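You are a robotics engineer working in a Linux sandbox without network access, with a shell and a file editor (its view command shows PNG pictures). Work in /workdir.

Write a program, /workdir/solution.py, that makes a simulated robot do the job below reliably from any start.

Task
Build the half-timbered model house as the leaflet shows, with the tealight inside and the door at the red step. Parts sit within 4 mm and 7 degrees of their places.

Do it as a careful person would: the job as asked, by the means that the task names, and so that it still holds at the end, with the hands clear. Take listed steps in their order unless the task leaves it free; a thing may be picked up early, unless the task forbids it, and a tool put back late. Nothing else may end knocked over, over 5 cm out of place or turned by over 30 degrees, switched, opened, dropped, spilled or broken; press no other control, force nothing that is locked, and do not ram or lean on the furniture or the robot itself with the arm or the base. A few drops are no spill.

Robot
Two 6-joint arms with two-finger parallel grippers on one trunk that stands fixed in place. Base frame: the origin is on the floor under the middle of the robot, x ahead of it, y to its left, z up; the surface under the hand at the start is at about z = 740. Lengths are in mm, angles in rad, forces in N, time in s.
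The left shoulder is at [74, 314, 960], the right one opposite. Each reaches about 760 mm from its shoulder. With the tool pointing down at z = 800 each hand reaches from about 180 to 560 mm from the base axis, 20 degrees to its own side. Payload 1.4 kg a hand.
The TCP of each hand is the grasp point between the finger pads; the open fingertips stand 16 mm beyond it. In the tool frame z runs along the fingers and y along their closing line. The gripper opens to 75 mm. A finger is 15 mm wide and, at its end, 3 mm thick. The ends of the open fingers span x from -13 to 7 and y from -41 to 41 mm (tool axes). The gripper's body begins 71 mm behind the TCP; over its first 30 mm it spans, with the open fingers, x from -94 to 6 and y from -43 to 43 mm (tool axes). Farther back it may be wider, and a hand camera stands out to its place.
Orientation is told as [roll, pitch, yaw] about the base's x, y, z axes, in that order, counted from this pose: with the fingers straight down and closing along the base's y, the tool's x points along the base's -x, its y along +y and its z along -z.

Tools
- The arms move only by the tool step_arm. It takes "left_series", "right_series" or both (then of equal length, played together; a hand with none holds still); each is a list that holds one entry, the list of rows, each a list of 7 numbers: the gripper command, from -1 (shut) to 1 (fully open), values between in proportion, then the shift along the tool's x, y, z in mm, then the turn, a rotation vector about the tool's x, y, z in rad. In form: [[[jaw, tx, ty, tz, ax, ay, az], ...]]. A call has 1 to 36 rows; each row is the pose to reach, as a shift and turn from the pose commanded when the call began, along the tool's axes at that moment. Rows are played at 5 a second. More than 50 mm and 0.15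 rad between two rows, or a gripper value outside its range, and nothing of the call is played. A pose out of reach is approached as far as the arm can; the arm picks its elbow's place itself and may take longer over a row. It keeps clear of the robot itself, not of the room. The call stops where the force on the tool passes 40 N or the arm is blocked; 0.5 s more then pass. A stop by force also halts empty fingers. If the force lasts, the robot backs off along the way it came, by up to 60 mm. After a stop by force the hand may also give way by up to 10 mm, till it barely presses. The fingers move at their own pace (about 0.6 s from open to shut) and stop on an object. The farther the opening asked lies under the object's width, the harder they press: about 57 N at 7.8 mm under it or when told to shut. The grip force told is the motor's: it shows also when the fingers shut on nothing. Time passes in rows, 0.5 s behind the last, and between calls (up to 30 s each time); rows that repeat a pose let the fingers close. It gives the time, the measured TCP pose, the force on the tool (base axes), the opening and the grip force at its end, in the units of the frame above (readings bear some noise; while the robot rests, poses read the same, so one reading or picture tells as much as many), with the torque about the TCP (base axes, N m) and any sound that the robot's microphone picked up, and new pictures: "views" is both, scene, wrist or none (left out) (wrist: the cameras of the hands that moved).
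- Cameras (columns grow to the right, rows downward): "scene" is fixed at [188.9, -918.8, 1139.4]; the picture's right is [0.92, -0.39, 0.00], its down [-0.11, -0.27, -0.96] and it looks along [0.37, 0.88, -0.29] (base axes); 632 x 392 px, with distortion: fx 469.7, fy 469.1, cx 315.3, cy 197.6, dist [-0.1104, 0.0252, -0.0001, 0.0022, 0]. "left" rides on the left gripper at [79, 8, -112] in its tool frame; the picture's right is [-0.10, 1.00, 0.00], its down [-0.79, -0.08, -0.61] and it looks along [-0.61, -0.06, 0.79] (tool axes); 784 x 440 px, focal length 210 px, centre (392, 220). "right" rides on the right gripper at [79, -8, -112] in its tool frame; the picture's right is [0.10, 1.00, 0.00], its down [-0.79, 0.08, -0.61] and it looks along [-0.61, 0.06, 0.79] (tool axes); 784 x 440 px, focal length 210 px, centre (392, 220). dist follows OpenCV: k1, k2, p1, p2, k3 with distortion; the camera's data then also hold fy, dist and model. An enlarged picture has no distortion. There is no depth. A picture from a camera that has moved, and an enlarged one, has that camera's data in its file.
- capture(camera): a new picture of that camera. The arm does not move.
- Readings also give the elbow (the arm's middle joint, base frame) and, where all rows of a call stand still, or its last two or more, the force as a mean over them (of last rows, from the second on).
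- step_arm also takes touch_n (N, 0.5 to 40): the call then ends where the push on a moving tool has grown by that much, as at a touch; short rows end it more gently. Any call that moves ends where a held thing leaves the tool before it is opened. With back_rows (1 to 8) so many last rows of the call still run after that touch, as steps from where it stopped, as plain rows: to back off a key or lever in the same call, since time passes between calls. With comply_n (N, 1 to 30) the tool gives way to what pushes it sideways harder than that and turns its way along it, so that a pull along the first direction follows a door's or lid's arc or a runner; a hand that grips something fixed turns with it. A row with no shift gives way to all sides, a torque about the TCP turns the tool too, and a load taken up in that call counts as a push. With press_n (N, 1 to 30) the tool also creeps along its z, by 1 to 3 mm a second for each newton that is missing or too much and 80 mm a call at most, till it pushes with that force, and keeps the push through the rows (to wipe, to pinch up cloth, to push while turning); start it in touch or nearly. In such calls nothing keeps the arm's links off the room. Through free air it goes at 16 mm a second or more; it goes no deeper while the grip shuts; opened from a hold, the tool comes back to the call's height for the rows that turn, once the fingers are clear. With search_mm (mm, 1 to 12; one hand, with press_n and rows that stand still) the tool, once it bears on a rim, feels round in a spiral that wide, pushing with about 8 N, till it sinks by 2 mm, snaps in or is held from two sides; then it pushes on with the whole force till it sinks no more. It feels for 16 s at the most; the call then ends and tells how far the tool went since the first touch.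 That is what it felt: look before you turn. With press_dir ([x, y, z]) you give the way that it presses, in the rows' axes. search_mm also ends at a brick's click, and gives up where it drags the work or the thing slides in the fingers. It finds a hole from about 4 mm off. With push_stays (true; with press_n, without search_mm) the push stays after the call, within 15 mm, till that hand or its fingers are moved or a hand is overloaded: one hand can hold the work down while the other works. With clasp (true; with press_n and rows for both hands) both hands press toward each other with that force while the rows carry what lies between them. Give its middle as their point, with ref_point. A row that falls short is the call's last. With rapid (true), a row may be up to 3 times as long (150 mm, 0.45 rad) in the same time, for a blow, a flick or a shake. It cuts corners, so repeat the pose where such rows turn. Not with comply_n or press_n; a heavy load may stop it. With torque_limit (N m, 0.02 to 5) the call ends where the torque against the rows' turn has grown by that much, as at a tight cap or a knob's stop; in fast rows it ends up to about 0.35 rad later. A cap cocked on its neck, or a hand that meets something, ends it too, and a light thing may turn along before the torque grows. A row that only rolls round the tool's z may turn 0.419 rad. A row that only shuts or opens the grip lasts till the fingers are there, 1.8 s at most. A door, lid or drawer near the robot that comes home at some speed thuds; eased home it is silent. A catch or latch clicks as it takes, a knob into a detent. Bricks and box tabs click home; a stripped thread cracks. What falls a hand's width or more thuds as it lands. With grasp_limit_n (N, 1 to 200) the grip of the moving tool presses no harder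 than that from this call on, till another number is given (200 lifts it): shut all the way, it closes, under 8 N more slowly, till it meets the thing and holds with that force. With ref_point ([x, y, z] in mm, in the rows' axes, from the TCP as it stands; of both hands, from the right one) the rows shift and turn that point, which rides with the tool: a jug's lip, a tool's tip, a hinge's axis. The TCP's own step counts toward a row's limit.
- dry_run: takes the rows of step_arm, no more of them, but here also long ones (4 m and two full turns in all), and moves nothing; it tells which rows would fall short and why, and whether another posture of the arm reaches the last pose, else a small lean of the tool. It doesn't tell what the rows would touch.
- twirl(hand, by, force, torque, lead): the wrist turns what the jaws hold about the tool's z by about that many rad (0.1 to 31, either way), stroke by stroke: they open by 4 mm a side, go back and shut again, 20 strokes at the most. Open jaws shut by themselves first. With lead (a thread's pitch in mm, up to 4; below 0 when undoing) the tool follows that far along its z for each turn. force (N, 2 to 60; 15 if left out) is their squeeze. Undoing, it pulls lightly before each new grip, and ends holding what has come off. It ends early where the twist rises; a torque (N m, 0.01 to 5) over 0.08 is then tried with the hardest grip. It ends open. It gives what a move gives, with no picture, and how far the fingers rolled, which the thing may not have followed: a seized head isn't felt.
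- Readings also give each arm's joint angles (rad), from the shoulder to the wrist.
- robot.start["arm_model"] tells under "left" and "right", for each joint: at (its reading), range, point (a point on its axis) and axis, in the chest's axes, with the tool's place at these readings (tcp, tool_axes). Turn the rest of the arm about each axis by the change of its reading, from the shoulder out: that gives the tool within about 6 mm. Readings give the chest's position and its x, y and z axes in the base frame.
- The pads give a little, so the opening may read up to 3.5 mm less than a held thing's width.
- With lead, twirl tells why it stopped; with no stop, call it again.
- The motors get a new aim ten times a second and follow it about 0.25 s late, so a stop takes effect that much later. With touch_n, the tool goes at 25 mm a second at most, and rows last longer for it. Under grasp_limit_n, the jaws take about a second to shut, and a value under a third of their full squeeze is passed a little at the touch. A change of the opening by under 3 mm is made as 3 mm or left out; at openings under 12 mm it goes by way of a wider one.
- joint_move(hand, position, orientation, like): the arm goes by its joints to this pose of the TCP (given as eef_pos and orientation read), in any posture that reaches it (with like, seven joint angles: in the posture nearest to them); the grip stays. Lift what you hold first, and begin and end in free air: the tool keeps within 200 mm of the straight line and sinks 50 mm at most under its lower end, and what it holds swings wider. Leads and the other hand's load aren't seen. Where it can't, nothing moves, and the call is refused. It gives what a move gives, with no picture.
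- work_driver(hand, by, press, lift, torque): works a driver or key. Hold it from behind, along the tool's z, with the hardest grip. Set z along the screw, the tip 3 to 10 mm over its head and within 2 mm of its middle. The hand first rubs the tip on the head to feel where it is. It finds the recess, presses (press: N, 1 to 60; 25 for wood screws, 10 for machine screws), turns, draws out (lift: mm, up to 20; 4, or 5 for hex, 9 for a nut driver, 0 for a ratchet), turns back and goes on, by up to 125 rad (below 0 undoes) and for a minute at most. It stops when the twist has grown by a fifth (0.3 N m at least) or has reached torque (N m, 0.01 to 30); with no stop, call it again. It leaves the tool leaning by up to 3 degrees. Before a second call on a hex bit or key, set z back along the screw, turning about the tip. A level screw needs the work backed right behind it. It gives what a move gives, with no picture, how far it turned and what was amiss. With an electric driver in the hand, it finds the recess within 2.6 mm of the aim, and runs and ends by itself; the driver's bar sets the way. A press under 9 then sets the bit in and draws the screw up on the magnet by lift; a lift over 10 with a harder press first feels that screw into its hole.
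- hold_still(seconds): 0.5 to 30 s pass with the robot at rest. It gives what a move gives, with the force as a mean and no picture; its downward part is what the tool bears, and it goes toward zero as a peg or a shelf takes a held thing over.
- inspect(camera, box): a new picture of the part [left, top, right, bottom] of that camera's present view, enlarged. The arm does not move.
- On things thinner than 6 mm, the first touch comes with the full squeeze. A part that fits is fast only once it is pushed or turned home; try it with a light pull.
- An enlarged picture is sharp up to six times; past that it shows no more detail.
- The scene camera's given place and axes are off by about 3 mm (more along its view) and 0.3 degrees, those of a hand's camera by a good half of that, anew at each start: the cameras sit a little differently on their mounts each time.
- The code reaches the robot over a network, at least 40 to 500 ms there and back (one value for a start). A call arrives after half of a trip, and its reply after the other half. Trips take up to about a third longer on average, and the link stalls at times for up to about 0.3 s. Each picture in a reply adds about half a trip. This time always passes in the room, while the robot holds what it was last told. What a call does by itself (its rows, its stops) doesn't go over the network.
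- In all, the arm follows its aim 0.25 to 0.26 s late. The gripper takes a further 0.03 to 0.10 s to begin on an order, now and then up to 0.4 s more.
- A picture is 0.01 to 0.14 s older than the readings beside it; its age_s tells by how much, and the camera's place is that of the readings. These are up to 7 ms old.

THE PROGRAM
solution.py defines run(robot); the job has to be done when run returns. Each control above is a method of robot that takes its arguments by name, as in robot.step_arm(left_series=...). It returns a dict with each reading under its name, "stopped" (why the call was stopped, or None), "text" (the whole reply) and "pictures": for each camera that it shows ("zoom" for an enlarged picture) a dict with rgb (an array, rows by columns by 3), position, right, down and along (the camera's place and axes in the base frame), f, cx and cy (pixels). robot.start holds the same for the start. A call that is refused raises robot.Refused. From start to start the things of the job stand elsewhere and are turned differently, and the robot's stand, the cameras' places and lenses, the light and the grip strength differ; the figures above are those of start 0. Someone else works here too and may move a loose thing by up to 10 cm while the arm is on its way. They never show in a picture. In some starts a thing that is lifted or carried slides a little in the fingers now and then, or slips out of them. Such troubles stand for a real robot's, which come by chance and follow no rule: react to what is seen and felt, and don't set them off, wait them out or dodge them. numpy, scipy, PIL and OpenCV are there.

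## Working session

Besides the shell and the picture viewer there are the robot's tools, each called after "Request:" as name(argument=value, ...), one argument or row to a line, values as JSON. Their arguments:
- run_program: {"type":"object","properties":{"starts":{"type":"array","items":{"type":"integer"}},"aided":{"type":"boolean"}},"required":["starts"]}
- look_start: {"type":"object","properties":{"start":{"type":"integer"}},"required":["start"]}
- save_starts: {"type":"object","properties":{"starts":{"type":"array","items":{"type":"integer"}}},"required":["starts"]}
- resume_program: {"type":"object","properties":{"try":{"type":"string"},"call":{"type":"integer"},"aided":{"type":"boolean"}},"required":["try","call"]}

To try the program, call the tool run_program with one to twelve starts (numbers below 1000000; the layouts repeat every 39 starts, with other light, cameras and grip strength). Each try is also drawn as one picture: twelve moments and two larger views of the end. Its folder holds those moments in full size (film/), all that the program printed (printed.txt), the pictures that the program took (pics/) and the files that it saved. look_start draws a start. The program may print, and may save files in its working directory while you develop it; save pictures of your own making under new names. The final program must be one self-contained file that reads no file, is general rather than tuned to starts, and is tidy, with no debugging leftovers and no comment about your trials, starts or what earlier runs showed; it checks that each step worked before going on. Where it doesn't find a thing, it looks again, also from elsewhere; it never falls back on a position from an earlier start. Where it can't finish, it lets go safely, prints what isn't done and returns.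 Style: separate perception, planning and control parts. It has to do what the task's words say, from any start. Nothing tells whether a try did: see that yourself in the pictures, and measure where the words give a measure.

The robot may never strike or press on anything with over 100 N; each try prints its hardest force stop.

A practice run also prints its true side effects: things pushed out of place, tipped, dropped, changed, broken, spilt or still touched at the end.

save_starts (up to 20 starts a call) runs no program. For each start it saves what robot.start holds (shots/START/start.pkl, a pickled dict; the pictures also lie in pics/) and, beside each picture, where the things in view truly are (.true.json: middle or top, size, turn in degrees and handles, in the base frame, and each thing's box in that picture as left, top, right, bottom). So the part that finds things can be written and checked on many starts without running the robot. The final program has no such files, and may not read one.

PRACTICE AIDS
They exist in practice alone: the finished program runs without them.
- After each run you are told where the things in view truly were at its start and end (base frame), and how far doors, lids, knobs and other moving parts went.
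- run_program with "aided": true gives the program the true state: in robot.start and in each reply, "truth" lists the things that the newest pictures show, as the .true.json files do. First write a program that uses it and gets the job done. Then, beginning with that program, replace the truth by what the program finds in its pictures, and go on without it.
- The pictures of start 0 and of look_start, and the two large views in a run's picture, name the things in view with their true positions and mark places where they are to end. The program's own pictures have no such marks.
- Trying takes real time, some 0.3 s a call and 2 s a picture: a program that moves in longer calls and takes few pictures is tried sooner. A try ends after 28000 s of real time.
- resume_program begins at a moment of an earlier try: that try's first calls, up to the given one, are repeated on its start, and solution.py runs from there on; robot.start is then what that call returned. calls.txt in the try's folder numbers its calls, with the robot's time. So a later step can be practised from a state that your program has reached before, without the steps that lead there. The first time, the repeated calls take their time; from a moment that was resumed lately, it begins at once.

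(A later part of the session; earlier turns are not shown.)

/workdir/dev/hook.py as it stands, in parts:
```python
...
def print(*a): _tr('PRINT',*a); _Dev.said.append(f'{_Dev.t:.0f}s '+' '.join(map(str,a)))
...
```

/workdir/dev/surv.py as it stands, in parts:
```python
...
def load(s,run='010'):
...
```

```bash
cd /workdir && cat > /tmp/t50.py <<'EOF'
import pickle,sys
c=pickle.load(open(f'/workdir/runs/{sys.argv[1]}/calls.pkl','rb'))
for n in map(int,sys.argv[2:]):
    x=[e for e in c if e['n']==n][0]; r=x['reply']; print(n,x['name'],{k:(v if 'series' not in k else len(v[0])) for k,v in x['args'].items()}); print(r['text'][:1500]); print('cmd',x.get('command'),'read',x.get('read'))
EOF
python3 /tmp/t50.py 025_start166 796 819; sed -n '/c791 SET/,/c796 PRINT/p' runs/025_start166/trace.txt | cut -c1-150
```

```text
796 step_arm {'left_series': 5}
time_s: 1507.0
left_eef_pos: [256.0, 155.8, 788.4]
left_orientation: [0.042, -0.168, -0.162]
left_force: [2.2, -0.5, -0.3]
left_moment: [0.01, 0.05, -0.04]
left_width: 25.3
left_grasp_force: 57.1
left_joint angles: [0.632, 0.223, 0.0, 2.407, 0.38, 1.684, 0.464]
left_elbow: [122.9, 254.0, 1217.0]
right_eef_pos: [304.2, -344.2, 1001.8]
right_orientation: [0.494, -0.303, -0.129]
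right_force: [1.0, 1.0, 0.7]
right_moment: [-0.03, 0.02, -0.01]
right_width: 75.0
right_grasp_force: 0.0
right_joint angles: [-0.483, -0.065, 0.0, 1.855, 1.253, 1.005, -0.403]
right_elbow: [63.0, -301.0, 1222.9]
left joints allow a turn about the tool's z of: [1.745, -1.571]
chest position: [0.1, -0.1, 960.0]
chest axes: [[1.0, 0.0, 0.0], [0.0, 1.0, 0.0], [0.0, 0.0, 1.0]]
stops so far: 1
cmd [0.63372202 0.21725695 2.40929856 0.38276335 1.68542921 0.46789422] read [0.63114122 0.22412693 2.40707859 0.37334284 1.68402205 0.46522933]
819 step_arm {'left_series': 4}
time_s: 1549.4
left_eef_pos: [271.5, 193.5, 785.4]
left_orientation: [0.03, -0.177, 0.01]
left_force: [0.1, 0.0, -0.3]
left_moment: [0.04, 0.01, 0.05]
left_width: 25.3
left_grasp_force: 57.3
left_joint angles: [0.459, 0.204, 0.0, 2.45, 0.344, 1.677, 0.464]
left_elbow: [126.0, 266.8, 1218.0]
right_eef_pos: [304.2, -344.1, 1001.9]
right_orientation: [0.494, -0.303, -0.129]
right_force: [0.3, -0.1, -0.1]
right_moment: [-0.02, -0.02, -0.03]
right_width: 75.0
right_grasp_force: 0.2
right_joint angles: [-0.483, -0.065, 0.0, 1.855, 1.253, 1.004, -0.403]
right_elbow: [63.0, -301.0, 1222.9]
left joints allow a turn about the tool's z of: [2.443, -1.571]
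chest position: [0.1, -0.1, 960.0]
chest axes: [[1.0, 0.0, 0.0], [0.0, 1.0, 0.0], [0.0, 0.0, 1.0]]
stops so far: 1
cmd [0.46438282 0.21710833 2.44906848 0.34253855 1.68055417 0.46787971] read [0.45870691 0.20349213 2.45179588 0.3357151  1.67726204 0.46364075]
1499.2 c791 SET roof half (258,152,745 y83) cost 0.7 lean 10 REST
1502.8 c792   travel left 5 [261 152 787] w 25.3
1502.8 c793   view left zoom 2.0
1502.8 c793     fit roof half q0.91 n647 [-0.3 0.2 -0.6][0.1 0.7 0.4] 
1502.8 c793     fit roof half q0.91 n647 [-0.3 0.2 -0.6][0.1 0.7 0.4] wide
1502.8 c793   work [0.9 -0.8 17.8][0.2 0.2 0.3] seat [0.0 0.0] sd [1.24 1.43 0.81 0.26 0.26 0.34]
1507.0 c796   glide miss [3.0 -3.5 0.4] w 25.3
1507.0 c796 PRINT Setback: the left arm stopped: out of reach.
```

```bash
cd /workdir && cat src/25_arm.py src/50_room.py
```

```text
# ======================================================================
# The robot: kinematics and bodies. Side is +1 for the right arm, -1 for the left
# ======================================================================

JOINT_LOW = np.array([-1.7, -0.9, 0.44, -1.52, 0.3, -2.04])
JOINT_HIGH = np.array([1.7, 1.9, 2.7, 1.52, 2.84, 2.04])
UPPER_ARM, FOREARM, ELBOW_SET, WRIST, WRIST_SKEW = 264.0, 245.0, 60.0, 73.5, 0.0058
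TCP = np.array([44.0, 0.0, 166.8])
FINGERS_DOWN = np.diag([-1.0, 1.0, -1.0])
PAD = 8.0  # from the TCP to the middle of the part of the fingers that grips
FULL_OPENING = 75.0


def arm_base(side):
    return np.array([60.0, -300.0 * side, 960.0])


def chain(q, side):
    """A point on each joint's axis, the axes, and the tool's pose."""
    turn = rot_z(side * q[..., 0])
    points, axes = [arm_base(side) + 0 * turn[..., 0]], [side * turn[..., 2]]
    point = points[0] + 20 * turn[..., 0]
    for angle, link in ((q[..., 1], (0, 0, UPPER_ARM)), (q[..., 2], (-ELBOW_SET, 0, FOREARM)),
                        (q[..., 3] + WRIST_SKEW, (0, 0, WRIST))):
        points.append(point)
        axes.append(turn[..., 1])
        turn = turn @ rot_y(angle)
        point = point + turn @ link
    axes.append(side * turn[..., 0])
    turn = turn @ rot_x(side * (q[..., 4] - np.pi / 2))
    axes.append(side * turn[..., 2])
    turn = turn @ rot_z(side * q[..., 5])
    return np.stack(points + [point, point], -2), np.stack(axes, -2), pose(point + turn @ TCP, turn)


def forward(q, side):
    return chain(q, side)[2]


def tool_jacobian(q, side):
    """Speed and spin of the TCP for each joint, in the base's axes."""
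    points, axes, tool = chain(q, side)
    return np.vstack([np.cross(axes, tool[:3, 3] - points).T, axes.T])


def joints_for(tools, side):
    """Joint angles for tool poses; a pose out of reach gets a straight elbow."""
    turn = tools[..., :3, :3]
    centre = tools[..., :3, 3] - turn @ TCP - arm_base(side)
    swing = np.arctan2(centre[..., 1], centre[..., 0])
    cos, sin = np.cos(swing)[..., None], np.sin(swing)[..., None]
    outward = cos * turn[..., 0, :] + sin * turn[..., 1, :]
    across = cos * turn[..., 1, :] - sin * turn[..., 0, :]
    pitch = np.arctan2(outward[..., 2], turn[..., 2, 2]) % (2 * np.pi)
    cos, sin = np.cos(pitch), np.sin(pitch)
    first = cos[..., None] * outward - sin[..., None] * turn[..., 2, :]
    tilt = np.arcsin(np.clip(-across[..., 2], -1, 1))
    roll = np.arctan2(-first[..., 1], first[..., 0])
    out = np.hypot(centre[..., 0], centre[..., 1]) - 20 - WRIST * sin
    up = centre[..., 2] - WRIST * cos
    lower = np.hypot(FOREARM, ELBOW_SET)
    bend_cos = (out ** 2 + up ** 2 - UPPER_ARM ** 2 - lower ** 2) / (2 * UPPER_ARM * lower)
    bend = np.arccos(np.clip(bend_cos, -1, 1))
    shoulder = np.arctan2(out, up) - np.arctan2(lower * np.sin(bend), UPPER_ARM + lower * np.cos(bend))
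    elbow = bend + np.arctan2(ELBOW_SET, FOREARM)
    return np.stack([side * swing, shoulder, elbow, pitch - shoulder - elbow - WRIST_SKEW,
                     side * tilt + np.pi / 2, side * roll], -1)


def joint_room(q):
    """How far the joints stay from the limits that they work well within (below 0: beyond)."""
    return np.minimum(q - JOINT_LOW, JOINT_HIGH - q).min(-1)


def finger_shape(sign, grow=0.0):
    sections = [(16 + grow, -7, 7, 3), (0, -17, 7.5, 6.5), (-27, -41, 9, 13), (-48, -76, 10, 21), (-62, -96, 10, 25)]
    outlines = [rectangle(x0 - grow, x1 + grow, -sign * grow, sign * (thick + grow)) for _, x0, x1, thick in sections]
    return Shape([taper(outlines[k + 1], outlines[k], sections[k + 1][0], sections[k][0], HAND)
                  for k in range(len(sections) - 1)])


FINGERS = {sign: finger_shape(sign) for sign in (-1, 1)}
FINGER_SHADES = {sign: finger_shape(sign, 1.5) for sign in (-1, 1)}
PALM = Shape([block(-96, 10, -48, 48, -92, -62, HAND), prism(circle(30, -44, 0, 8), -167, -92, HAND),
              block(-92, -68, -25, 25, -122, -92, HAND)])
CAMERA_MOUNT = Shape([block(72, 102, -23, 23, -138, -106, HAND), block(-20, 72, -15, 15, -133, -117, HAND)])
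LINK_BALL = Shape([prism(circle(45, sides=8), -45, 45, HAND)])
STAND = Shape([block(-100, 166, -435, 435, 795, 850, HAND)])


def hand_bodies(opening, fingers=FINGERS):
    """The hand's shapes with their poses in the tool's frame; the fingers come first."""
    return [(fingers[s], pose((0, s * opening / 2, 0))) for s in (-1, 1)] + [(PALM, np.eye(4)), (CAMERA_MOUNT, np.eye(4))]


def link_balls(points):
    """Centres of balls that cover the arm between its joints, from the shoulder to the wrist."""
    shares = np.r_[np.arange(0, 2, 0.2), 2, 2.5, 3]
    return np.maximum(1 - np.abs(shares[:, None] - np.arange(4)), 0) @ points[..., 1:5, :]
# ======================================================================
# Planning: keeping clear of things
# ======================================================================

TRAVEL_GAP = 15.0
SPARE_GAP = 22.0  # on top of that, where it costs no long detour
LINK_GAP = 55.0
NEAR = 10.0  # clearances beyond this are all as good
PILLAR = Shape([prism(circle(65, sides=8), -110, 130, HAND)])
HAND_BERTH = Shape([block(-135, 140, -85, 85, -180, 55, HAND)])  # what each arm leaves to the other
LINK_BERTH = Shape([prism(circle(88, sides=8), -88, 88, HAND)])
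JOINT_WEIGHTS = np.array([450.0, 450.0, 350.0, 250.0, 200.0, 150.0])  # mm of travel for one rad


def raise_to_top(heights, shape, place):
    """Raises a height map to the top of a shape."""
    for solid in shape.solids:
        corners = apply(place, solid.corners)
        (i0, j0), (i1, j1) = cells_of(corners.min(0) - CELL), cells_of(corners.max(0) + CELL) + 1
        normals = solid.planes[:, :3] @ place[:3, :3].T
        offsets = solid.planes[:, 3] + normals @ place[:3, 3] + 0.55 * CELL * np.hypot(*normals[:, :2].T)
        rise = np.where(np.abs(normals[:, 2]) < 1e-6, 1e-6, normals[:, 2])
        levels = (offsets - MAP_POINTS[i0:i1, j0:j1] @ normals[:, :2].T) / rise
        top = levels[..., rise > 0].min(-1, initial=corners[:, 2].max())
        bottom = levels[..., rise < 0].max(-1, initial=corners[:, 2].min())
        heights[i0:i1, j0:j1] = np.maximum(heights[i0:i1, j0:j1], np.where(top >= bottom, top, 0))


def probe_depth(probing, probed, places):
    """How near the edges of one shape, at these poses in another's frame, come to that other."""
    points = apply(places, probing.probes).reshape(-1, 3)
    points = points[((points > probed.low - NEAR) & (points < probed.high + NEAR)).all(1)]
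    return probed.depths(points).min() if len(points) else NEAR


def clearance(movers, tools, bodies, enough=0.0):
    """How near shapes that ride on the tool come to the bodies, over these poses of the tool; exact down to enough."""
    least = NEAR
    for shape, inner in movers:
        places = tools @ inner
        corners = apply(places, shape.corners)
        low, high = corners.min((0, 1)) - NEAR, corners.max((0, 1)) + NEAR
        for body in bodies:
            if (body.low < high).all() and (body.high > low).all():
                within = body.back @ places
                least = min(least, probe_depth(shape, body.shape, within), probe_depth(body.shape, shape, inverse(within)))
                if least < enough:
                    return least
    return least


def cover_of(movers):
    return np.vstack([apply(inner, shape.cover) for shape, inner in movers])


class Body:
    """A shape that stands still."""

    def __init__(self, shape, place):
        self.shape, self.place, self.back = shape, place, inverse(place)
        corners = apply(place, shape.corners)
        self.low, self.high = corners.min(0), corners.max(0)


class Room:
    """What one arm has to keep clear of: exactly near things, and by height maps on the way.

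    In a tight spot, the usual clearances near things are cut by an allowance.
    """

    def __init__(self, hand, floor, bodies, heights=None, allowance=0.0):
        self.hand, self.floor, self.bodies, self.allowance = hand, floor, bodies, allowance
        self.heights = floor.copy() if heights is None else heights
        for body in bodies if heights is None else ():
            raise_to_top(self.heights, body.shape, body.place)

    def including(self, body):
        heights = self.heights.copy()
        raise_to_top(heights, body.shape, body.place)
        return Room(self.hand, self.floor, self.bodies + [body], heights, self.allowance)

    def tightness(self, distance, least):
        return np.inf if distance < least - self.allowance else 1.5 * max(0.0, 1 - distance / NEAR) ** 2

    def hand_ceiling(self):
        heights = self.heights.copy()
        raise_to_top(heights, PILLAR, pose(arm_base(self.hand.side)))
        return cv2.dilate(heights, disc(TRAVEL_GAP)) + TRAVEL_GAP

    def link_ceiling(self):
        return cv2.dilate(self.heights, disc(LINK_GAP)) + LINK_GAP

    def link_headroom(self, points):
        balls = link_balls(points)
        return (balls[..., 2] - look_up(self.link_ceiling, balls)).min(-1)

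    def headroom(self, q, cover):
        """How far the arm, and these points on its tool, stay above what travel has to clear."""
        points, _, tools = chain(q, self.hand.side)
        moved = apply(tools, cover)
        return np.minimum((moved[..., 2] - look_up(self.hand_ceiling, moved)).min(-1), self.link_headroom(points))

    def floor_clearance(self, movers, tools):
        moved = apply(tools, cover_of(movers))
        corners = apply(tools, np.vstack([apply(inner, shape.corners) for shape, inner in movers]))
        return min((moved[..., 2] - look_up(self.floor, moved)).min(), corners[..., 2].min() - TABLE_Z)

    def way_to_free_air(self, tool, guided, direction, cover, least):
        """Offsets that lead the tool by a guided shift, and then along a direction, into free air."""
        first = np.linspace(0, 1, 2 + int(np.linalg.norm(guided) / 15))[:, None] * guided
        offsets = np.vstack([first, guided + np.arange(6, 220, 6)[:, None] * direction])
        q = joints_for(shifted(tool, offsets), self.hand.side)
        within = np.cumprod(joint_room(self.hand.reading_for(q)) > 0).sum()
        earliest = len(first) - 1 + int(np.ceil(least / 6))
        if within <= earliest:
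            return None
        free = np.flatnonzero(self.headroom(q[earliest:within], cover) >= 0)
        if not len(free) or self.link_headroom(chain(q[0], self.hand.side)[0]) < -8:
            return None
        return offsets[:earliest + free[0] + 1], len(first) - 1

    def stopovers(self, start, goal, rng):
        """Postures through which a route may lead: some over each of its ends, and some at random."""
        side, nodes = self.hand.side, []
        for end in (start, goal):
            tool = forward(end, side)
            outward = unit((tool[:3, 3] - arm_base(side)) * (1, 1, 0))
            offsets = [UP * rise + outward * reach for rise in (40, 90, 150, 220) for reach in (0, -0.7 * rise, 0.5 * rise)]
            nodes += list(joints_for(shifted(tool, offsets), side)) + list(end - np.outer((0.12, 0.3, 0.5), np.eye(6)[1]))
        shares = np.clip(rng.uniform(-0.4, 1.4, (120, 1)), 0, 1)
        jitter = rng.normal(size=(120, 6)) * [0.15, 0.2, 0.3, 0.3, 0.15, 0.2] + [0, -0.45, 0.1, 0.05, 0, 0]
        nodes = np.vstack([nodes, start + shares * (goal - start) + jitter * rng.uniform(0.4, 1.5, (120, 1))])
        return np.clip(nodes, JOINT_LOW + 0.1, JOINT_HIGH - 0.1)

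    def route(self, start, goal, cover, rng):
        """Corners of a path in joint angles, and how deep it dips below the travel clearance."""
        ends = np.array([start, goal])
        allowance = np.minimum(self.headroom(ends, cover), 0)

        def dips(a, b):
            """How far a straight piece lies under the clearance that it needs, and under the one it should have."""
            for spacing in (45, 12):
                q = np.linspace(a, b, int(np.linalg.norm((b - a) * JOINT_WEIGHTS) / spacing) + 3)
                from_ends = np.linalg.norm((q[:, None] - ends) * JOINT_WEIGHTS, axis=2)
                wanted = [np.where(from_ends < 50, allowance, 0).min(1) - 1, np.minimum(0.2 * from_ends.min(1) - 6, SPARE_GAP)]
                lack = np.maximum(wanted - self.headroom(q, cover), 0).max(1)
                if lack[0] > 0:
                    break
            return lack

        if dips(start, goal).max() < 3:
            return [start, goal], 0.0
        nodes = self.stopovers(start, goal, rng)
        nodes = np.vstack([ends, nodes[self.headroom(nodes, cover) > 8][:60]])
        lengths = np.linalg.norm((nodes[:, None] - nodes) * JOINT_WEIGHTS, axis=2) + 30
        known = {}
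        while True:
            previous = dijkstra(lengths, indices=1, return_predecessors=True)[1]
            path = [0]
            while path[-1] != 1:
                path.append(previous[path[-1]])
            edges = [tuple(sorted(edge)) for edge in zip(path, path[1:])]
            fresh = [edge for edge in edges if edge not in known]
            if not fresh:
                return list(nodes[path]), max(known[edge][0] for edge in edges)
            for i, j in fresh:
                known[i, j] = dips(nodes[i], nodes[j])
                lengths[i, j] = lengths[j, i] = lengths[i, j] + known[i, j] @ (400, 8)
```

```bash
cd /workdir && python3 /tmp/t50.py 025_start166 795 794 818 | grep -vE "^right|chest|elbow"; cat > /tmp/t51.py <<'EOF'
import pickle,glob,re,collections
for f in sorted(glob.glob('/workdir/runs/02[15]_start*/calls.pkl')+glob.glob('/workdir/runs/01[89]_start*/calls.pkl')):
    c=pickle.load(open(f,'rb'))
    for x in c:
        t=x['reply'].get('text','')
        if 'out of reach' in t:
            l=[l for l in t.split('\n') if 'out of reach' in l][0]; s=[k for k in x['args'] if 'series' in k][0][:-7]
            print(f.split('/')[3],x['n'],l[:230],x['reply'][s+'_joint angles'],x['reply'][s+'_eef_pos'])
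EOF
python3 /tmp/t51.py | tail -n 24
```

```text
795 joint_move {'hand': 'left', 'position': [252.00000000000009, 161.79999999999998, 772.6], 'orientation': [0.06499999999999989, -0.16000000000000014, -0.16300000000000006], 'like': [0.632, 0.272, 0.0, 2.436, 0.318, 1.702, 0.466]}
time_s: 1505.3
left_eef_pos: [252.1, 162.0, 772.6]
left_orientation: [0.065, -0.16, -0.163]
left_force: [-0.4, -0.4, -0.4]
left_moment: [-0.01, -0.02, 0.0]
left_width: 25.3
left_grasp_force: 57.1
left_joint angles: [0.63, 0.272, 0.0, 2.436, 0.319, 1.7, 0.466]
stops so far: 1
cmd None read None
794 step_arm {'left_series': 9}
time_s: 1504.4
left_eef_pos: [252.0, 161.8, 772.6]
left_orientation: [0.065, -0.16, -0.163]
left_force: [1.0, -0.6, -0.2]
left_moment: [0.0, 0.06, 0.0]
left_width: 25.3
left_grasp_force: 56.4
left_joint angles: [0.632, 0.272, 0.0, 2.436, 0.318, 1.702, 0.466]
left hand out of reach, approached as far as the arm can: row 1 (row 1: the arm would meet the robot's body; short by 3.0 mm and 0.0 rad)
left joints allow a turn about the tool's z of: [1.745, -0.175]
stops so far: 1
cmd None read None
818 step_arm {'left_series': 8}
time_s: 1547.7
left_eef_pos: [264.9, 195.5, 769.1]
left_orientation: [0.036, -0.164, 0.005]
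left_force: [0.0, -1.2, -0.7]
left_moment: [0.03, -0.04, -0.02]
left_width: 25.3
left_grasp_force: 57.3
left_joint angles: [0.463, 0.255, 0.0, 2.484, 0.272, 1.677, 0.464]
left hand out of reach, approached as far as the arm can: row 3 (row 3: the arm would meet the robot's body; short by 5.0 mm and 0.035 rad)
left joints allow a turn about the tool's z of: [2.269, -1.571]
stops so far: 1
cmd None read None
018_start47 222 right hand out of reach, approached as far as the arm can: row 1 (row 1: the arm would meet the other arm; short by 18.0 mm and 0.07 rad) [0.602, -0.674, 0.0, 1.986, 0.901, 1.51, 0.559] [243.7, -133.2, 1114.5]
018_start47 223 right hand out of reach, approached as far as the arm can: row 1 (row 1: the arm would meet the other arm; short by 16.0 mm and 0.035 rad) [0.602, -0.674, 0.0, 1.986, 0.901, 1.51, 0.559] [243.8, -133.3, 1114.7]
018_start47 329 right hand out of reach, approached as far as the arm can: row 5 (row 5: the arm would meet the other arm; short by 7.0 mm and 0.017 rad) [0.532, -0.358, 0.0, 1.876, 1.389, 1.18, 0.422] [175.1, -139.1, 1055.8]
018_start47 331 right hand out of reach, approached as far as the arm can: row 1 (row 1: the arm would meet the other arm; short by 13.0 mm and 0.017 rad) [0.531, -0.358, 0.0, 1.878, 1.389, 1.18, 0.421] [175.8, -139.4, 1055.6]
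018_start47 333 right hand out of reach, approached as far as the arm can: row 1 (row 1: the arm would meet the other arm; short by 12.0 mm and 0.017 rad) [0.527, -0.356, 0.0, 1.876, 1.389, 1.18, 0.417] [176.6, -139.9, 1055.3]
018_start47 335 right hand out of reach, approached as far as the arm can: row 1 (row 1: the arm would meet the other arm; short by 15.0 mm and 0.035 rad) [0.524, -0.356, 0.0, 1.876, 1.389, 1.18, 0.414] [177.2, -140.2, 1055.2]
018_start47 337 right hand out of reach, approached as far as the arm can: row 1 (row 1: the arm would meet the other arm; short by 15.0 mm and 0.035 rad) [0.522, -0.356, 0.0, 1.876, 1.388, 1.18, 0.412] [177.4, -140.8, 1055.1]
018_start47 339 right hand out of reach, approached as far as the arm can: row 1 (row 1: the arm would meet the other arm; short by 15.0 mm and 0.035 rad) [0.522, -0.356, 0.0, 1.876, 1.388, 1.18, 0.412] [177.6, -141.0, 1055.1]
018_start47 341 right hand out of reach, approached as far as the arm can: row 1 (row 1: the arm would meet the other arm; short by 16.0 mm and 0.035 rad) [0.518, -0.356, 0.0, 1.876, 1.388, 1.18, 0.408] [178.0, -141.1, 1054.9]
018_start47 343 right hand out of reach, approached as far as the arm can: row 1 (row 1: the arm would meet the other arm; short by 15.0 mm and 0.035 rad) [0.517, -0.354, 0.0, 1.876, 1.388, 1.18, 0.407] [178.4, -141.4, 1054.8]
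018_start47 345 right hand out of reach, approached as far as the arm can: row 1 (row 1: the arm would meet the other arm; short by 15.0 mm and 0.035 rad) [0.513, -0.354, 0.0, 1.876, 1.388, 1.18, 0.403] [179.3, -141.7, 1054.8]
018_start47 347 right hand out of reach, approached as far as the arm can: row 1 (row 1: the arm would meet the other arm; short by 15.0 mm and 0.035 rad) [0.51, -0.351, 0.0, 1.876, 1.388, 1.18, 0.4] [179.7, -142.2, 1054.2]
018_start47 349 right hand out of reach, approached as far as the arm can: row 1 (row 1: the arm would meet the other arm; short by 15.0 mm and 0.035 rad) [0.51, -0.351, 0.0, 1.876, 1.388, 1.18, 0.4] [179.6, -142.2, 1054.2]
019_start70 91 left hand out of reach, approached as far as the arm can: row 1 (row 1: the arm would meet the robot's body; short by 3.0 mm and 0.017 rad) [1.009, 0.864, 0.0, 1.443, 0.799, 1.525, 1.557] [256.1, -108.4, 773.2]
025_start166 794 left hand out of reach, approached as far as the arm can: row 1 (row 1: the arm would meet the robot's body; short by 3.0 mm and 0.0 rad) [0.632, 0.272, 0.0, 2.436, 0.318, 1.702, 0.466] [252.0, 161.8, 772.6]
025_start166 818 left hand out of reach, approached as far as the arm can: row 3 (row 3: the arm would meet the robot's body; short by 5.0 mm and 0.035 rad) [0.463, 0.255, 0.0, 2.484, 0.272, 1.677, 0.464] [264.9, 195.5, 769.1]
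025_start166 841 left hand out of reach, approached as far as the arm can: row 3 (row 3: the arm would meet the robot's body; short by 5.0 mm and 0.035 rad) [0.62, 0.283, 0.0, 2.438, 0.293, 1.679, 0.475] [254.3, 158.6, 769.9]
025_start166 864 left hand out of reach, approached as far as the arm can: row 5 (row 5: the arm would meet the robot's body; short by 5.0 mm and 0.035 rad) [0.534, 0.257, 0.0, 2.473, 0.279, 1.653, 0.302] [258.8, 183.1, 770.5]
025_start166 887 left hand out of reach, approached as far as the arm can: row 3 (row 3: the arm would meet the robot's body; short by 4.0 mm and 0.035 rad) [0.518, 0.258, 0.0, 2.457, 0.29, 1.681, 0.471] [265.0, 181.2, 772.0]
025_start166 889 left hand out of reach, approached as far as the arm can: row 1 (row 1: the arm would meet the robot's body; short by 3.0 mm and 0.017 rad) [0.518, 0.265, 0.0, 2.459, 0.29, 1.684, 0.469] [263.8, 182.8, 770.5]
025_start166 912 left hand out of reach, approached as far as the arm can: row 5 (row 5: the arm would meet the robot's body; short by 4.0 mm and 0.017 rad) [0.595, 0.269, 0.0, 2.449, 0.291, 1.676, 0.445] [256.6, 164.9, 771.6]
025_start166 951 left hand out of reach, approached as far as the arm can: row 5 (row 5: the arm would meet the robot's body; short by 6.0 mm and 0.035 rad) [0.555, 0.29, 0.0, 2.428, 0.298, 1.674, 0.431] [264.6, 171.8, 770.1]
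025_start166 974 left hand out of reach, approached as far as the arm can: row 1 (row 1: the arm would meet the robot's body; short by 3.0 mm and 0.017 rad) [0.738, 0.293, 0.0, 2.393, 0.346, 1.693, 0.571] [240.3, 131.0, 774.4]
025_start166 976 left hand out of reach, approached as far as the arm can: row 1 (row 1: the arm would meet the robot's body; short by 4.0 mm and 0.017 rad) [0.733, 0.293, 0.0, 2.395, 0.344, 1.691, 0.569] [241.3, 132.0, 774.4]
```

```bash
cd /workdir && cat src/55_plan.py
```

```text
# ======================================================================
# Planning: which hand takes a part how, and the ways to and from it
# ======================================================================

LEANS = np.r_[-70:-40:5, -40:40:10, 40:71:5] * DEG
SIDE_LEANS = np.r_[-90, -80, 80, 90] * DEG  # for parts that can come to lie on a side
SLACK_TURNS = np.array([-45, -30, -15, 15, 30, 45]) * DEG  # the closing fingers turn a loose part
SLACK_TILTS = np.array([-9, -6, -3, 3, 6, 9]) * DEG  # a racked part gives way in its slot
REGRASP_COST = 2.5
OUT_OF_REACH = 12.0  # what a place costs at which a hand can't work
ENTRY_GAP = 3.0
HAND_CORNERS = np.vstack([PALM.corners, CAMERA_MOUNT.corners])


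class Goal:
    """A pose for a part on a support (None: the table), which guides it over the given depth."""

    def __init__(self, support, place, depth, final=False):
        self.support, self.place, self.depth, self.final = support, place, depth, final

    @property
    def pose(self):
        return self.place if self.support is None else self.support.pose @ self.place

    @property
    def way_out(self):
        return self.pose[:3, 2] if self.depth else UP

    def variants(self, kind):
        return [Goal(self.support, self.place @ turn, self.depth, self.final) for turn in kind.turns]


class Grips:
    """Ways to hold a kind of part: the tool's poses in the part's frame, with widths and costs."""

    def __init__(self, kind):
        rows = [(point, angle - np.pi / 2 + flip, lean, width, cost)
                for point, angle, width, cost in kind.holds for flip in (0, np.pi)
                for lean in np.r_[LEANS, SIDE_LEANS if kind.falls and width > 10 else []]]
        self.pads, rolls, leans, self.widths, self.costs = (np.array(column, float) for column in zip(*rows))
        turns = rot_z(rolls) @ rot_y(leans) @ FINGERS_DOWN
        self.tools = pose(self.pads - PAD * turns[:, :, 2], turns)
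        self.bearings = np.unique(np.round(np.c_[rolls, leans], 3), axis=0, return_inverse=True)[1].ravel()
        self.makeshift = self.costs >= MAKESHIFT
        self.usual = (np.round(leans / DEG) % 10 == 0) & (self.costs < 0.39)
        self.plain = self.usual & (np.round(leans / DEG) % 20 == 0) & (np.round(rolls / DEG) % 45 == 0)
        self.costs += 0.7 * np.minimum(np.abs(leans) / (45 * DEG), 1.6) ** 2


grips_for = functools.cache(Grips)


def guided_depth(thing):
    """How far a thing has to be drawn out of where it is."""
    if thing.support is None:
        return 0.0
    return thing.kind.depth if thing.support.kind is PLINTH else RACK_DEPTH


def slack_turns(kind):
    """The angles by which the closing fingers may have to turn a loose part, with their costs."""
    return [(0.0, 0.0)] + [(angle, 1.5 + 4.2 * (abs(angle) / kind.slack) ** 1.4) for angle in SLACK_TURNS if abs(angle) < kind.slack + DEG]


def posture_costs(hand, tools, margin=0.0):
    """The cost of reaching each tool pose; infinite where the arm can't."""
    q = joints_for(tools, hand.side)
    costs = np.full(q.shape[:-1], np.inf)
    near = joint_room(q) > -0.12
    q = q[near]
    room = joint_room(q - hand.error_at(q)) - margin
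    costs[near] = np.where(room > 0, 1.5 * np.maximum(1 - room / 0.4, 0) ** 2 + 0.4 * (q[:, 4] - np.pi / 2) ** 2, np.inf)
    return costs


def free_height(depth):
    """About how far a part that is guided over this depth has to rise to be carried off."""
    return depth + (45 if depth > 50 else 18)


def station_costs(room, tools, ways, depth):
    """Rough costs of working at these tool poses, with a part that is guided along the ways."""
    costs = posture_costs(room.hand, shifted(tools, ways * free_height(depth)))
    near = np.isfinite(costs)
    corners = apply(tools[near], HAND_CORNERS)
    clear = (corners[..., 2] - look_up(room.heights, corners)).min(-1) > 0
    clear &= room.link_headroom(chain(joints_for(tools[near], room.hand.side), room.hand.side)[0]) > -8
    costs[near] = np.where(clear, (costs[near] + posture_costs(room.hand, tools[near])) / 2, np.inf)
    return costs


def costs_at_rests(room, kind, rests, wanted, slack=0.0):
    """Rough costs of working at each rest with each of the wanted grips."""
    places = np.reshape([rest.pose for rest in rests], (-1, 1, 4, 4))
    places = pose(places[..., :3, 3], rot_z(slack) @ places[..., :3, :3])
    return station_costs(room, places @ grips_for(kind).tools[wanted], UP, 0)


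def least_at_rests(rooms, kind, rests, grip_costs):
    """The least rough cost at each rest, given what each grip costs with each hand."""
    return np.hstack([costs_at_rests(room, kind, rests, np.isfinite(costs)) + costs[np.isfinite(costs)]
                      for room, costs in zip(rooms, grip_costs)]).min(1, initial=np.inf)


class Leg:
    """Corners of a way from a station into free air, as shifts of the tool, and the hand's opening on it."""

    def __init__(self, cost=np.inf, corners=(), opening=FULL_OPENING):
        self.cost, self.corners, self.opening = cost, corners, opening


def empty_leg(room, part, tool, openings, stick=()):
    """The best way for the hand, bare or with a stick, to a part that stands in the room, or away from it."""
    across = tool[:3, 1]
    upward = UP if stick else unit(UP - across * across[2])
    directions = [-tool[:3, 2]] + ([upward] if upward @ tool[:3, 2] > -0.97 else [])
    best, crowded = Leg(), room.including(part)
    for (opening, cost), direction in itertools.product(openings, directions):
        bodies = hand_bodies(opening)
        ends, rest = bodies[:2] + list(stick), bodies[2:]
        way = cost < best.cost and crowded.way_to_free_air(tool, np.zeros(3), direction, cover_of(ends + rest), 30)
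        if not way:
            continue
        tools = shifted(tool, way[0][1::2])
        cost += np.linalg.norm(way[0][-1]) / 400
        cost += room.tightness(min(room.floor_clearance(rest, tools), clearance(rest, tools, crowded.bodies)), 3.5)
        if cost < best.cost and min(room.floor_clearance(ends, tools) + room.allowance, clearance(ends, tools, [part])) > 0.4:
            cost += room.tightness(clearance(ends, tools, room.bodies), 2.0)
            if cost < best.cost:
                best = Leg(cost, [way[0][-1]], opening)
    return best


def laden_leg(room, kind, grip, width, tool, depth):
    """The best way for a hand with a part in it between free air and the part's seat."""
    held = [(kind.hull, inverse(grip))]
    movers = hand_bodies(width)
    out = (tool @ inverse(grip))[:3, 2] if depth else UP
    home = unit((arm_base(room.hand.side) - tool[:3, 3]) * [1, 1, 0])
    guided = out * (depth + ENTRY_GAP)
    for cost, direction in ((0.0, out), (0.2, unit(UP + 0.5 * home)), (0.4, unit(UP + 1.5 * home))):
        way = room.way_to_free_air(tool, guided, direction, cover_of(movers + held), 10)
        if not way:
            continue
        offsets, entry = way
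        tools = shifted(tool, offsets)
        if cost and clearance(held, tools[entry + 1::2], room.bodies) < 1.2:
            continue
        cost += room.tightness(min(room.floor_clearance(movers[2:], tools[:1]), clearance(movers[2:], tools[::2], room.bodies)), 3.5)
        cost += room.tightness(clearance(movers[:2], tools[::2], room.bodies), 2.0)
        if np.isfinite(cost):
            return Leg(cost, [guided, offsets[-1]], width)
    return Leg()


class Taking:
    """A hand takes a part: the grip that it ends with, and the tool's pose on the part as it lies."""

    def __init__(self, room, kind, place, depth, grip, station, width, cost):
        self.hand, self.grip, self.station, self.width = room.hand, grip, station, width
        tool = place @ station
        slack = gap(grip, station)[1]
        gaps = (FULL_OPENING,) if slack > 12 * DEG else (24, 14)
        self.approach = empty_leg(room, Body(kind.hull, place), tool,
                                  [(min(width + extra, FULL_OPENING), 0.6 * k) for k, extra in enumerate(gaps)])
        self.lift = laden_leg(room, kind, grip, width, tool, depth) if np.isfinite(self.approach.cost) else Leg()
        self.cost = cost + self.approach.cost + self.lift.cost


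class Setting:
    """A hand sets a part down at a goal."""

    def __init__(self, room, kind, goal, grip, width, cost=0.0):
        self.hand, self.goal, self.grip = room.hand, goal, grip
        tool = goal.pose @ grip
        self.entry = laden_leg(room, kind, grip, width, tool, goal.depth)
        openings = [(min(width + extra, FULL_OPENING), 0.4 * k) for k, extra in enumerate((18, 11))]
        self.retreat = empty_leg(room, Body(kind.hull, goal.pose), tool, openings) if np.isfinite(self.entry.cost) else Leg()
        self.cost = cost + self.entry.cost + self.retreat.cost


class Takings:
    """All ways for one hand to take a part that lies at a given pose, checked only when asked for."""

    def __init__(self, room, kind, place, depth, slack=True):
        self.room, self.kind, self.place, self.depth = room, kind, place, depth
        self.grips = grips = grips_for(kind)
        tweaks = [(rot_exp(place[2, :3] * angle), cost) for angle, cost in slack_turns(kind) if slack and depth == 0 or not angle]
        if slack and depth == RACK_DEPTH:
            along = np.cross(grips.tools[:, :3, 1], UP)
            tweaks += [(Rotation.from_rotvec(along * angle).as_matrix(), 0.3 + (angle / (4.5 * DEG)) ** 2) for angle in SLACK_TILTS]
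        self.stations = np.array([turned_about(grips.tools, grips.pads, turn) for turn, _ in tweaks])
        self.rough = station_costs(room, place @ self.stations, place[:3, 2] if depth else UP, depth)
        self.rough += grips.costs + np.array([cost for _, cost in tweaks])[:, None]
        self.costs = self.rough.min(0)
        self.checked = {}

    def check(self, number):
        """The best real taking with this grip; its cost replaces the rough one."""
        if number not in self.checked:
            grips = self.grips
            tries = [Taking(self.room, self.kind, self.place, self.depth, grips.tools[number], self.stations[k, number],
                            grips.widths[number], self.rough[k, number])
                     for k in np.argsort(self.rough[:, number])[:2] if np.isfinite(self.rough[k, number])]
            self.checked[number] = min(tries, key=lambda each: each.cost)
            self.costs[number] = self.checked[number].cost
        return self.checked[number]

    def least_cost(self, most=6):
        for _ in range(most):
            if np.isinf(self.costs.min()) or self.costs.argmin() in self.checked:
                break
            self.check(self.costs.argmin())
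        return min((each.cost for each in self.checked.values()), default=np.inf)

    def narrowed(self):
        """Drops all grips but some of different bearings that pass the check, and gives the costs."""
        costs, bearings = np.full_like(self.costs, np.inf), set()
        for number in np.argsort(self.costs)[:np.isfinite(self.costs).sum()]:
            if len(bearings) == 20 or len(self.checked) > (70 if self.place[2, 2] > 0.99 else 400):
                break
            if self.grips.bearings[number] not in bearings and np.isfinite(self.check(number).cost):
                costs[number] = self.costs[number]
                bearings.add(self.grips.bearings[number])
        self.costs = costs
        return costs


class Settings:
    """All ways for one hand to set a part down at a goal, checked only when asked for."""

    def __init__(self, room, kind, goal, wanted=slice(None)):
        self.room, self.kind, self.goals, self.grips = room, kind, goal.variants(kind), grips_for(kind)
        tools = np.array([each.pose for each in self.goals])[:, None] @ self.grips.tools[wanted]
        self.costs = np.full((len(self.goals), len(self.grips.tools)), np.inf)
        self.costs[:, wanted] = station_costs(room, tools, goal.way_out, goal.depth)
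        self.costs[:, self.grips.makeshift & goal.final] = np.inf
        self.checked = {}

    def check(self, turn, number):
        if (turn, number) not in self.checked:
            self.checked[turn, number] = Setting(self.room, self.kind, self.goals[turn], self.grips.tools[number],
                                                 self.grips.widths[number], self.costs[turn, number])
            self.costs[turn, number] = self.checked[turn, number].cost
        return self.checked[turn, number]

    def narrowed(self):
        """Drops all grips but some of different bearings that pass the check, and gives the least cost of each."""
        totals, costs, bearings = self.costs + self.grips.costs, np.full_like(self.costs, np.inf), set()
        for turn, number in zip(*np.unravel_index(np.argsort(totals, None)[:np.isfinite(totals).sum()], totals.shape)):
            if len(bearings) == 20 or len(self.checked) > 70:
                break
            if self.grips.bearings[number] not in bearings and np.isfinite(self.check(turn, number).cost):
                costs[turn, number] = self.costs[turn, number]
                bearings.add(self.grips.bearings[number])
        self.costs = costs
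        return costs.min(0)


class Transfer:
    def __init__(self, taking=None, setting=None):
        self.taking, self.setting, self.thing = taking, setting, None
        self.cost = np.inf if taking is None else taking.cost + setting.cost


def rough_cost(pairs):
    return min((takings.costs + settings.costs).min() for takings, settings in pairs)


def best_transfer(pairs, most=60, limit=np.inf):
    """The cheapest transfer among pairs of takings and settings of the same hand."""
    best = Transfer()
    for _ in range(most):
        totals = [takings.costs + settings.costs for takings, settings in pairs]
        pick = int(np.argmin([total.min() for total in totals]))
        if totals[pick].min() >= min(best.cost - 0.5, limit):
            break
        (takings, settings), (turn, number) = pairs[pick], np.unravel_index(totals[pick].argmin(), totals[pick].shape)
        if np.isfinite(takings.check(number).cost):
            best = min(best, Transfer(takings.check(number), settings.check(turn, number)), key=lambda each: each.cost)
    return best


class Planner:
    def __init__(self, world):
        self.world, self.ground, self.rng = world, None, np.random.default_rng(0)
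        self.waiting = {}  # for each hand, the joint angles at which it waits while the other works
        self.allowance = 0.0

    def standing(self, without=()):
        """The robot's stand and the things, but for some; those in a hand or lost don't count."""
        return [Body(STAND, np.eye(4))] + [Body(thing.kind.hull, thing.pose) for thing in self.world.things
                                           if thing not in without and thing.support not in self.world.hands and thing.known]

    def loose_parts(self):
        return [thing for thing in self.world.things if thing.support is None and thing.known and thing.kind.holds]

    def free_table(self, bodies, overhang):
        """How far each cell of the map lies from these bodies, from foreign things and from the table's edge."""
        return np.minimum(distance_within(Room(None, self.ground.heights, bodies).heights <= TABLE_Z),
                          self.ground.inland + overhang)

    def room(self, hand, without=(), other_joints=()):
        """The room for one hand, without some things; the other arm waits, or stands in each of the given postures."""
        other, = (each for each in self.world.hands if each is not hand)
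        bodies = self.standing(without) + [Body(PILLAR, pose(arm_base(other.side)))]
        movers = [(HAND_BERTH, np.eye(4))] + [(thing.kind.hull, thing.place) for thing in self.world.riders(other)]
        for joints in other_joints or [self.waiting[other]]:
            points, _, tool = chain(joints, other.side)
            bodies += [Body(shape, tool @ inner) for shape, inner in movers]
            bodies += [Body(LINK_BERTH, pose(centre)) for centre in link_balls(points)]
        return Room(hand, self.ground.heights, bodies, allowance=self.allowance)

    def takings(self, thing):
        return [Takings(self.room(hand, [thing]), thing.kind, thing.pose, guided_depth(thing)) for hand in self.world.hands]

    @staticmethod
    def pairs(all_takings, goal):
        return [(takings, Settings(takings.room, takings.kind, goal, np.isfinite(takings.costs))) for takings in all_takings]

    def next_transfer(self, things, goals):
        """Which of the like things to move next, toward which of the goals, and how; None if there is no way."""
        kind, takings = things[0].kind, [self.takings(thing) for thing in things]
        pairs = [[self.pairs(each, goal) for goal in goals] for each in takings]
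        to_take = [min(OUT_OF_REACH, *(each.costs.min() for each in both)) for both in takings]
        to_set = [min(OUT_OF_REACH, *((Settings(each.room, kind, goal).costs + each.grips.costs).min() for each in takings[0]))
                  for goal in goals]
        rough = np.minimum([[rough_cost(each) for each in row] for row in pairs], np.add.outer(to_take, to_set) + 2 * REGRASP_COST)
        matched = sorted(zip(*linear_sum_assignment(rough ** 2)), key=lambda match: rough[match])
        best = Transfer()
        for i, j in matched:
            transfer = best_transfer(pairs[i][j], limit=best.cost)
            if transfer.cost < best.cost:
                best, transfer.thing = transfer, things[i]
            if best.cost < 2 * REGRASP_COST:
                return best
        others = sorted(set(np.ndindex(rough.shape)) - set(matched), key=lambda match: rough[match])
        for i, j in matched + others[:4] * (best.thing is None):
            transfer = best_transfer(pairs[i][j])
            cost, transfer = min((transfer.cost, transfer), self.regrasp(things[i], takings[i], goals[j], best.cost), key=lambda each: each[0])
            if cost < best.cost:
                transfer.thing = things[i]
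                return transfer
        return best if best.thing else None

    def rests_for(self, thing, bodies):
        """Goals at which a part can be left for a new grip: in a rack, upright on the table, or lying as it has fallen."""
        kind, loose = thing.kind, thing.support is None
        racks = [(rack, place) for rack in self.world.things for racked, place in RACKED.get(rack.kind, ())
                 if np.allclose(racked.hull.high[:2], kind.hull.high[:2]) and kind.depth == racked.depth]
        turns = np.arange(0, 4, 1 if kind.stand else 2) * np.pi / 2
        rests = [Goal(rack, place @ pose(rotation=rot_z(turn)), RACK_DEPTH) for rack, place in racks for turn in turns
                 if all(gap(rider.place, place)[0] > 15 for rider in self.world.riders(rack) if rider is not thing)]
        if not racks or loose and not kind.stand:
            rests += self.table_rests(kind, bodies)
        if loose and thing.pose[2, 2] < 0.9 and kind.falls:
            sides = [fall @ turn[:3, :3] for fall in kind.falls for turn in kind.turns]
            rests += self.table_rests(kind, bodies, max(sides, key=lambda side: side[2] @ thing.pose[2, :3]))
        return rests

    def table_rests(self, kind, bodies, turn=np.eye(3)):
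        """Free spots on the table, with as many in a narrow nook as in a like patch of open room."""
        free, count = self.free_table(bodies, 3), 80000
        places = pose(self.rng.uniform((200, -620, 0), (720, 620, 0), (count, 3)), rot_z(self.rng.uniform(-np.pi, np.pi, count)))
        places = places @ kind.lying(turn, TABLE_Z)
        places = places[look_up(free, apply(places, kind.hull.solids[0].corners)).min(1) > 15]
        _, patches, crowds = np.unique(np.round(spot_of(places) / 50), return_inverse=True, return_counts=True)
        places = places[np.argsort(self.rng.random(len(places)) * crowds[patches])[:3000]]
        return [Goal(None, place, 0.0) for place in places[look_up(free, apply(places, kind.hull.cover)).min(1) > 15]]

    def shortlist(self, costs, count):
        """The numbers of some low costs: the lowest first, and then more and more widely picked ones."""
        luck = self.rng.gumbel(size=len(costs))
        picks = np.concatenate([np.argsort(costs - weight * luck)[:count // 3] for weight in (0, 0.3, 1)])
        return [number for number in dict.fromkeys(picks) if np.isfinite(costs[number])]

    def regrasp(self, thing, takings, goal, limit=np.inf):
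        """The cost of reaching a goal by way of one rest, or else of a few, and the transfer to the first."""
        kind, rests = thing.kind, self.rests_for(thing, self.standing([thing]))
        grips, rooms = grips_for(kind), [each.room for each in takings]
        finals = [Settings(room, kind, goal) for room in rooms]
        there = least_at_rests(rooms, kind, rests, [each.narrowed() for each in takings])
        onward = least_at_rests(rooms, kind, rests, [each.narrowed() + grips.costs for each in finals]) + REGRASP_COST
        best = limit, Transfer()
        for k in self.shortlist(there + onward, 18):
            if there[k] + onward[k] < best[0] - 1.5:
                first = best_transfer(self.pairs(takings, rests[k]), 12)
                second = [(Takings(each.room, kind, rests[k].pose, rests[k].depth, False), each) for each in finals]
                if first.cost < best[0]:
                    onward[k] = REGRASP_COST + best_transfer(second, 20).cost
                    best = min(best, (first.cost + onward[k], first), key=lambda each: each[0])
        if np.isinf(best[0]) and np.isfinite(there).any() and np.isfinite(onward).any():
            links = [np.hstack([costs_at_rests(room, kind, rests, grips.usual, angle) + grips.costs[grips.usual] / 2 for room in rooms])
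                     + cost for angle, cost in slack_turns(kind)]
            leaving, coming = np.min(links, 0), links[0]
            onward = (leaving + (coming + onward[:, None]).min(0)).min(1) + REGRASP_COST
            for _ in range(2):
                onward = np.minimum(onward, (leaving + (coming + onward[:, None]).min(0)).min(1) + REGRASP_COST)
            for k in self.shortlist(there + onward, 45):
                first = best_transfer(self.pairs(takings, rests[k]), 12)
                if np.isfinite(first.cost):
                    return first.cost + onward[k], first
        return best

    def clearing(self, thing, kept_free):
        """A transfer that takes a part off some room that is needed, to where it is easy to take again."""
        kind, takings = thing.kind, self.takings(thing)
        grips, rests = grips_for(kind), self.rests_for(thing, self.standing([thing]) + kept_free)
        later = [each.room.including(kept_free[-1]) for each in takings]
        there = least_at_rests([each.room for each in takings], kind, rests, [each.narrowed() for each in takings])
        again = least_at_rests(later, kind, rests, [np.where(grips.plain, grips.costs, np.inf)] * 2)
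        best = Transfer()
        for k in self.shortlist(there + np.minimum(again, 8), 12):
            transfer = best_transfer(self.pairs(takings, rests[k]), 12)
            if transfer.cost < best.cost:
                transfer.cost += min(Takings(room, kind, transfer.setting.goal.pose, 0.0, False).least_cost() for room in later)
                best = min(best, transfer, key=lambda each: each.cost)
        best.thing = thing
        return best if np.isfinite(best.cost) else None

    def setting_for(self, hand, thing, goals):
        """The best way to set down a held thing as it now sits in the fingers."""
        room, grip = self.room(hand), inverse(thing.place)
        costs = np.array([station_costs(room, (goal.pose @ grip)[None], goal.way_out, goal.depth)[0] for goal in goals])
        tries = [Setting(room, thing.kind, goals[k], grip, hand.opening, costs[k]) for k in self.shortlist(costs, 24)]
        return min((each for each in tries if np.isfinite(each.cost)), key=lambda each: each.cost, default=None)
```

```bash
cd /workdir && echo == 183; grep -E "SHOVE|TAKE|SET|PRINT|SEARCH|FOUND|STOPPED|DONE|SOUND" runs/025_start183/trace.txt | awk '/gable/{f=1} f' | cut -c1-140 | uniq -f2 | tail -n 22; echo == 180; grep -E "SHOVE|TAKE|SET|PRINT|SEARCH|FOUND|STOPPED|DONE|SOUND" runs/025_start180/trace.txt | cut -c1-140 | uniq -f2 | tail -n 52
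```

```text
== 183
 851.3 c455 TAKE gable right (306,-418,740 y148) cost 0.3 lean 20 slack 0 grip [0.0 0.0 50.0] cpu 145
 869.0 c462 SET gable (410,54,857 y168) cost 0.2 lean 20 
 902.3 c481 DONE gable [0.1 -0.2 -0.1][-0.1 -0.0 0.4]
 902.3 c481 SHOVE gable right (676,-360,740 y-15) -> (709,-380,740 y-50) lean 49
 939.9 c501 SEARCH gable (709,-383,740 y-53)
 939.9 c503 FOUND gable (692,-368,740 y144) up [-0.0 -0.0 1.0]
 939.9 c503 SHOVED (692,-368,740 y144) off [-17 13] -166
 939.9 c503 TAKE gable right (692,-368,740 y144) cost 3.7 lean 55 slack 15 grip [0.0 0.0 50.0] cpu 163
 958.5 c512 SET gable (262,83,858 y168) cost 0.2 lean 55 
1003.1 c534 PRINT Setback: the gable isn't where it was.
1003.1 c534 SEARCH gable (410,53,857 y168)
1104.3 c568 FOUND gable (0,0,-5000 y0) up [0.0 0.0 1.0]
1104.3 c568 PRINT Setback: the gable isn't where it was.
1104.3 c568 SEARCH gable (0,0,-5000 y0)
1113.1 c571 FOUND gable (524,-589,740 y89) up [0.0 0.0 1.0]
1113.1 c571 TAKE gable right (524,-589,740 y89) cost 0.3 lean 20 slack 0 grip [0.0 0.0 50.0] cpu 207
1118.7 c574 PRINT Setback: the gable isn't where it was.
1118.7 c574 SEARCH gable (524,-589,740 y89)
1135.6 c586 FOUND gable (727,-599,740 y88) up [-0.0 -0.0 1.0]
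1135.6 c586 PRINT Setback: there is no way to build the gable in.
1167.4 c587 PRINT Not built in: gable, ridge beam, roof half, roof half, chimney.
== 180
 817.8 c415 SET brick panel (277,145,764 y87) cost 0.6 lean 10 
 828.8 c419 PRINT Setback: the plinth isn't where it was.
 828.8 c419 SEARCH plinth (352,141,740 y177)
 840.1 c424 FOUND plinth (354,142,740 y177) up [0.0 0.0 1.0]
 840.1 c424 SET brick panel (279,145,764 y87) cost 1.0 lean 10 
 850.3 c427 PRINT Setback: the plinth isn't where it was.
 850.3 c427 SEARCH plinth (354,142,740 y177)
 862.0 c432 FOUND plinth (354,143,740 y177) up [0.0 0.0 1.0]
 862.0 c432 SET brick panel (279,147,764 y87) cost 1.0 lean 10 
 872.7 c435 PRINT Setback: the plinth isn't where it was.
 872.7 c435 SEARCH plinth (354,143,740 y177)
 884.5 c440 FOUND plinth (353,143,740 y177) up [0.0 0.0 1.0]
 884.5 c440 SET brick panel (557,306,743 y-91) cost 0.4 lean 10 REST
 927.2 c463 DONE brick panel [-0.3 0.0 0.0][-0.2 -0.1 -0.1]
 927.2 c463 TAKE brick panel left (556,307,743 y-91) cost 0.4 lean 10 slack 0 grip [0.0 0.0 62.0] cpu 159
 944.6 c473 SET brick panel (278,146,764 y87) cost 0.6 lean 10 
 956.2 c477 PRINT Setback: the plinth isn't where it was.
 956.2 c477 SEARCH plinth (353,142,740 y177)
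 968.4 c482 FOUND plinth (354,144,740 y177) up [0.0 0.0 1.0]
 968.4 c482 SET brick panel (279,148,764 y87) cost 0.6 lean 10 
 979.3 c485 PRINT Setback: the plinth isn't where it was.
 979.3 c485 SEARCH plinth (354,144,740 y177)
 979.3 c487 FOUND plinth (358,138,740 y177) up [0.0 0.0 1.0]
 979.3 c487 SET brick panel (283,142,764 y87) cost 0.6 lean 10 
 992.0 c491 PRINT Setback: the plinth isn't where it was.
 992.0 c491 SEARCH plinth (358,138,740 y177)
 992.0 c493 FOUND plinth (358,141,740 y177) up [0.0 -0.0 1.0]
 992.0 c493 SET brick panel (556,307,743 y-91) cost 0.3 lean 10 REST
1035.9 c512 DONE brick panel [-0.1 0.1 0.0][0.0 0.0 0.2]
1035.9 c512 TAKE brick panel left (556,306,743 y-91) cost 0.4 lean 10 slack 0 grip [0.0 0.0 62.0] cpu 175
1050.8 c521 SET brick panel (283,144,764 y87) cost 0.6 lean 10 
1061.5 c525 PRINT Setback: the plinth isn't where it was.
1061.5 c525 SEARCH plinth (358,141,740 y177)
1073.1 c530 FOUND plinth (354,143,740 y177) up [0.0 0.0 1.0]
1073.1 c530 SET brick panel (279,146,764 y87) cost 0.5 lean 10 
1084.2 c533 PRINT Setback: the plinth isn't where it was.
1084.2 c533 SEARCH plinth (354,143,740 y177)
1084.2 c535 FOUND plinth (359,137,740 y177) up [0.0 0.0 1.0]
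1084.2 c535 SET brick panel (284,141,764 y87) cost 0.5 lean 10 
1098.4 c539 PRINT Setback: the plinth isn't where it was.
1098.4 c539 SEARCH plinth (359,137,740 y177)
1109.9 c544 FOUND plinth (353,142,740 y177) up [0.0 0.0 1.0]
1109.9 c544 SET brick panel (556,306,743 y-91) cost 0.3 lean 10 REST
1155.8 c567 DONE brick panel [0.2 -0.0 0.0][-0.2 -0.1 -0.1]
1155.8 c567 TAKE brick panel left (555,305,743 y-92) cost 0.4 lean 10 slack 0 grip [0.0 0.0 62.0] cpu 193
1170.5 c576 SET brick panel (278,146,764 y87) cost 0.6 lean 10 
1181.2 c580 PRINT Setback: the plinth isn't where it was.
1181.2 c580 SEARCH plinth (353,142,740 y177)
1181.2 c582 FOUND plinth (356,140,740 y177) up [0.0 0.0 1.0]
1181.2 c582 SET brick panel (555,306,743 y-92) cost 0.3 lean 10 REST
1300.6 c640 DONE brick panel [-0.4 0.3 0.0][-0.1 -0.4 0.0]
1306.1 c641 PRINT Not built in: brick panel, window panel, door panel, timber frame, gable, gable, ridge beam, roof half, roof half, chimney
```

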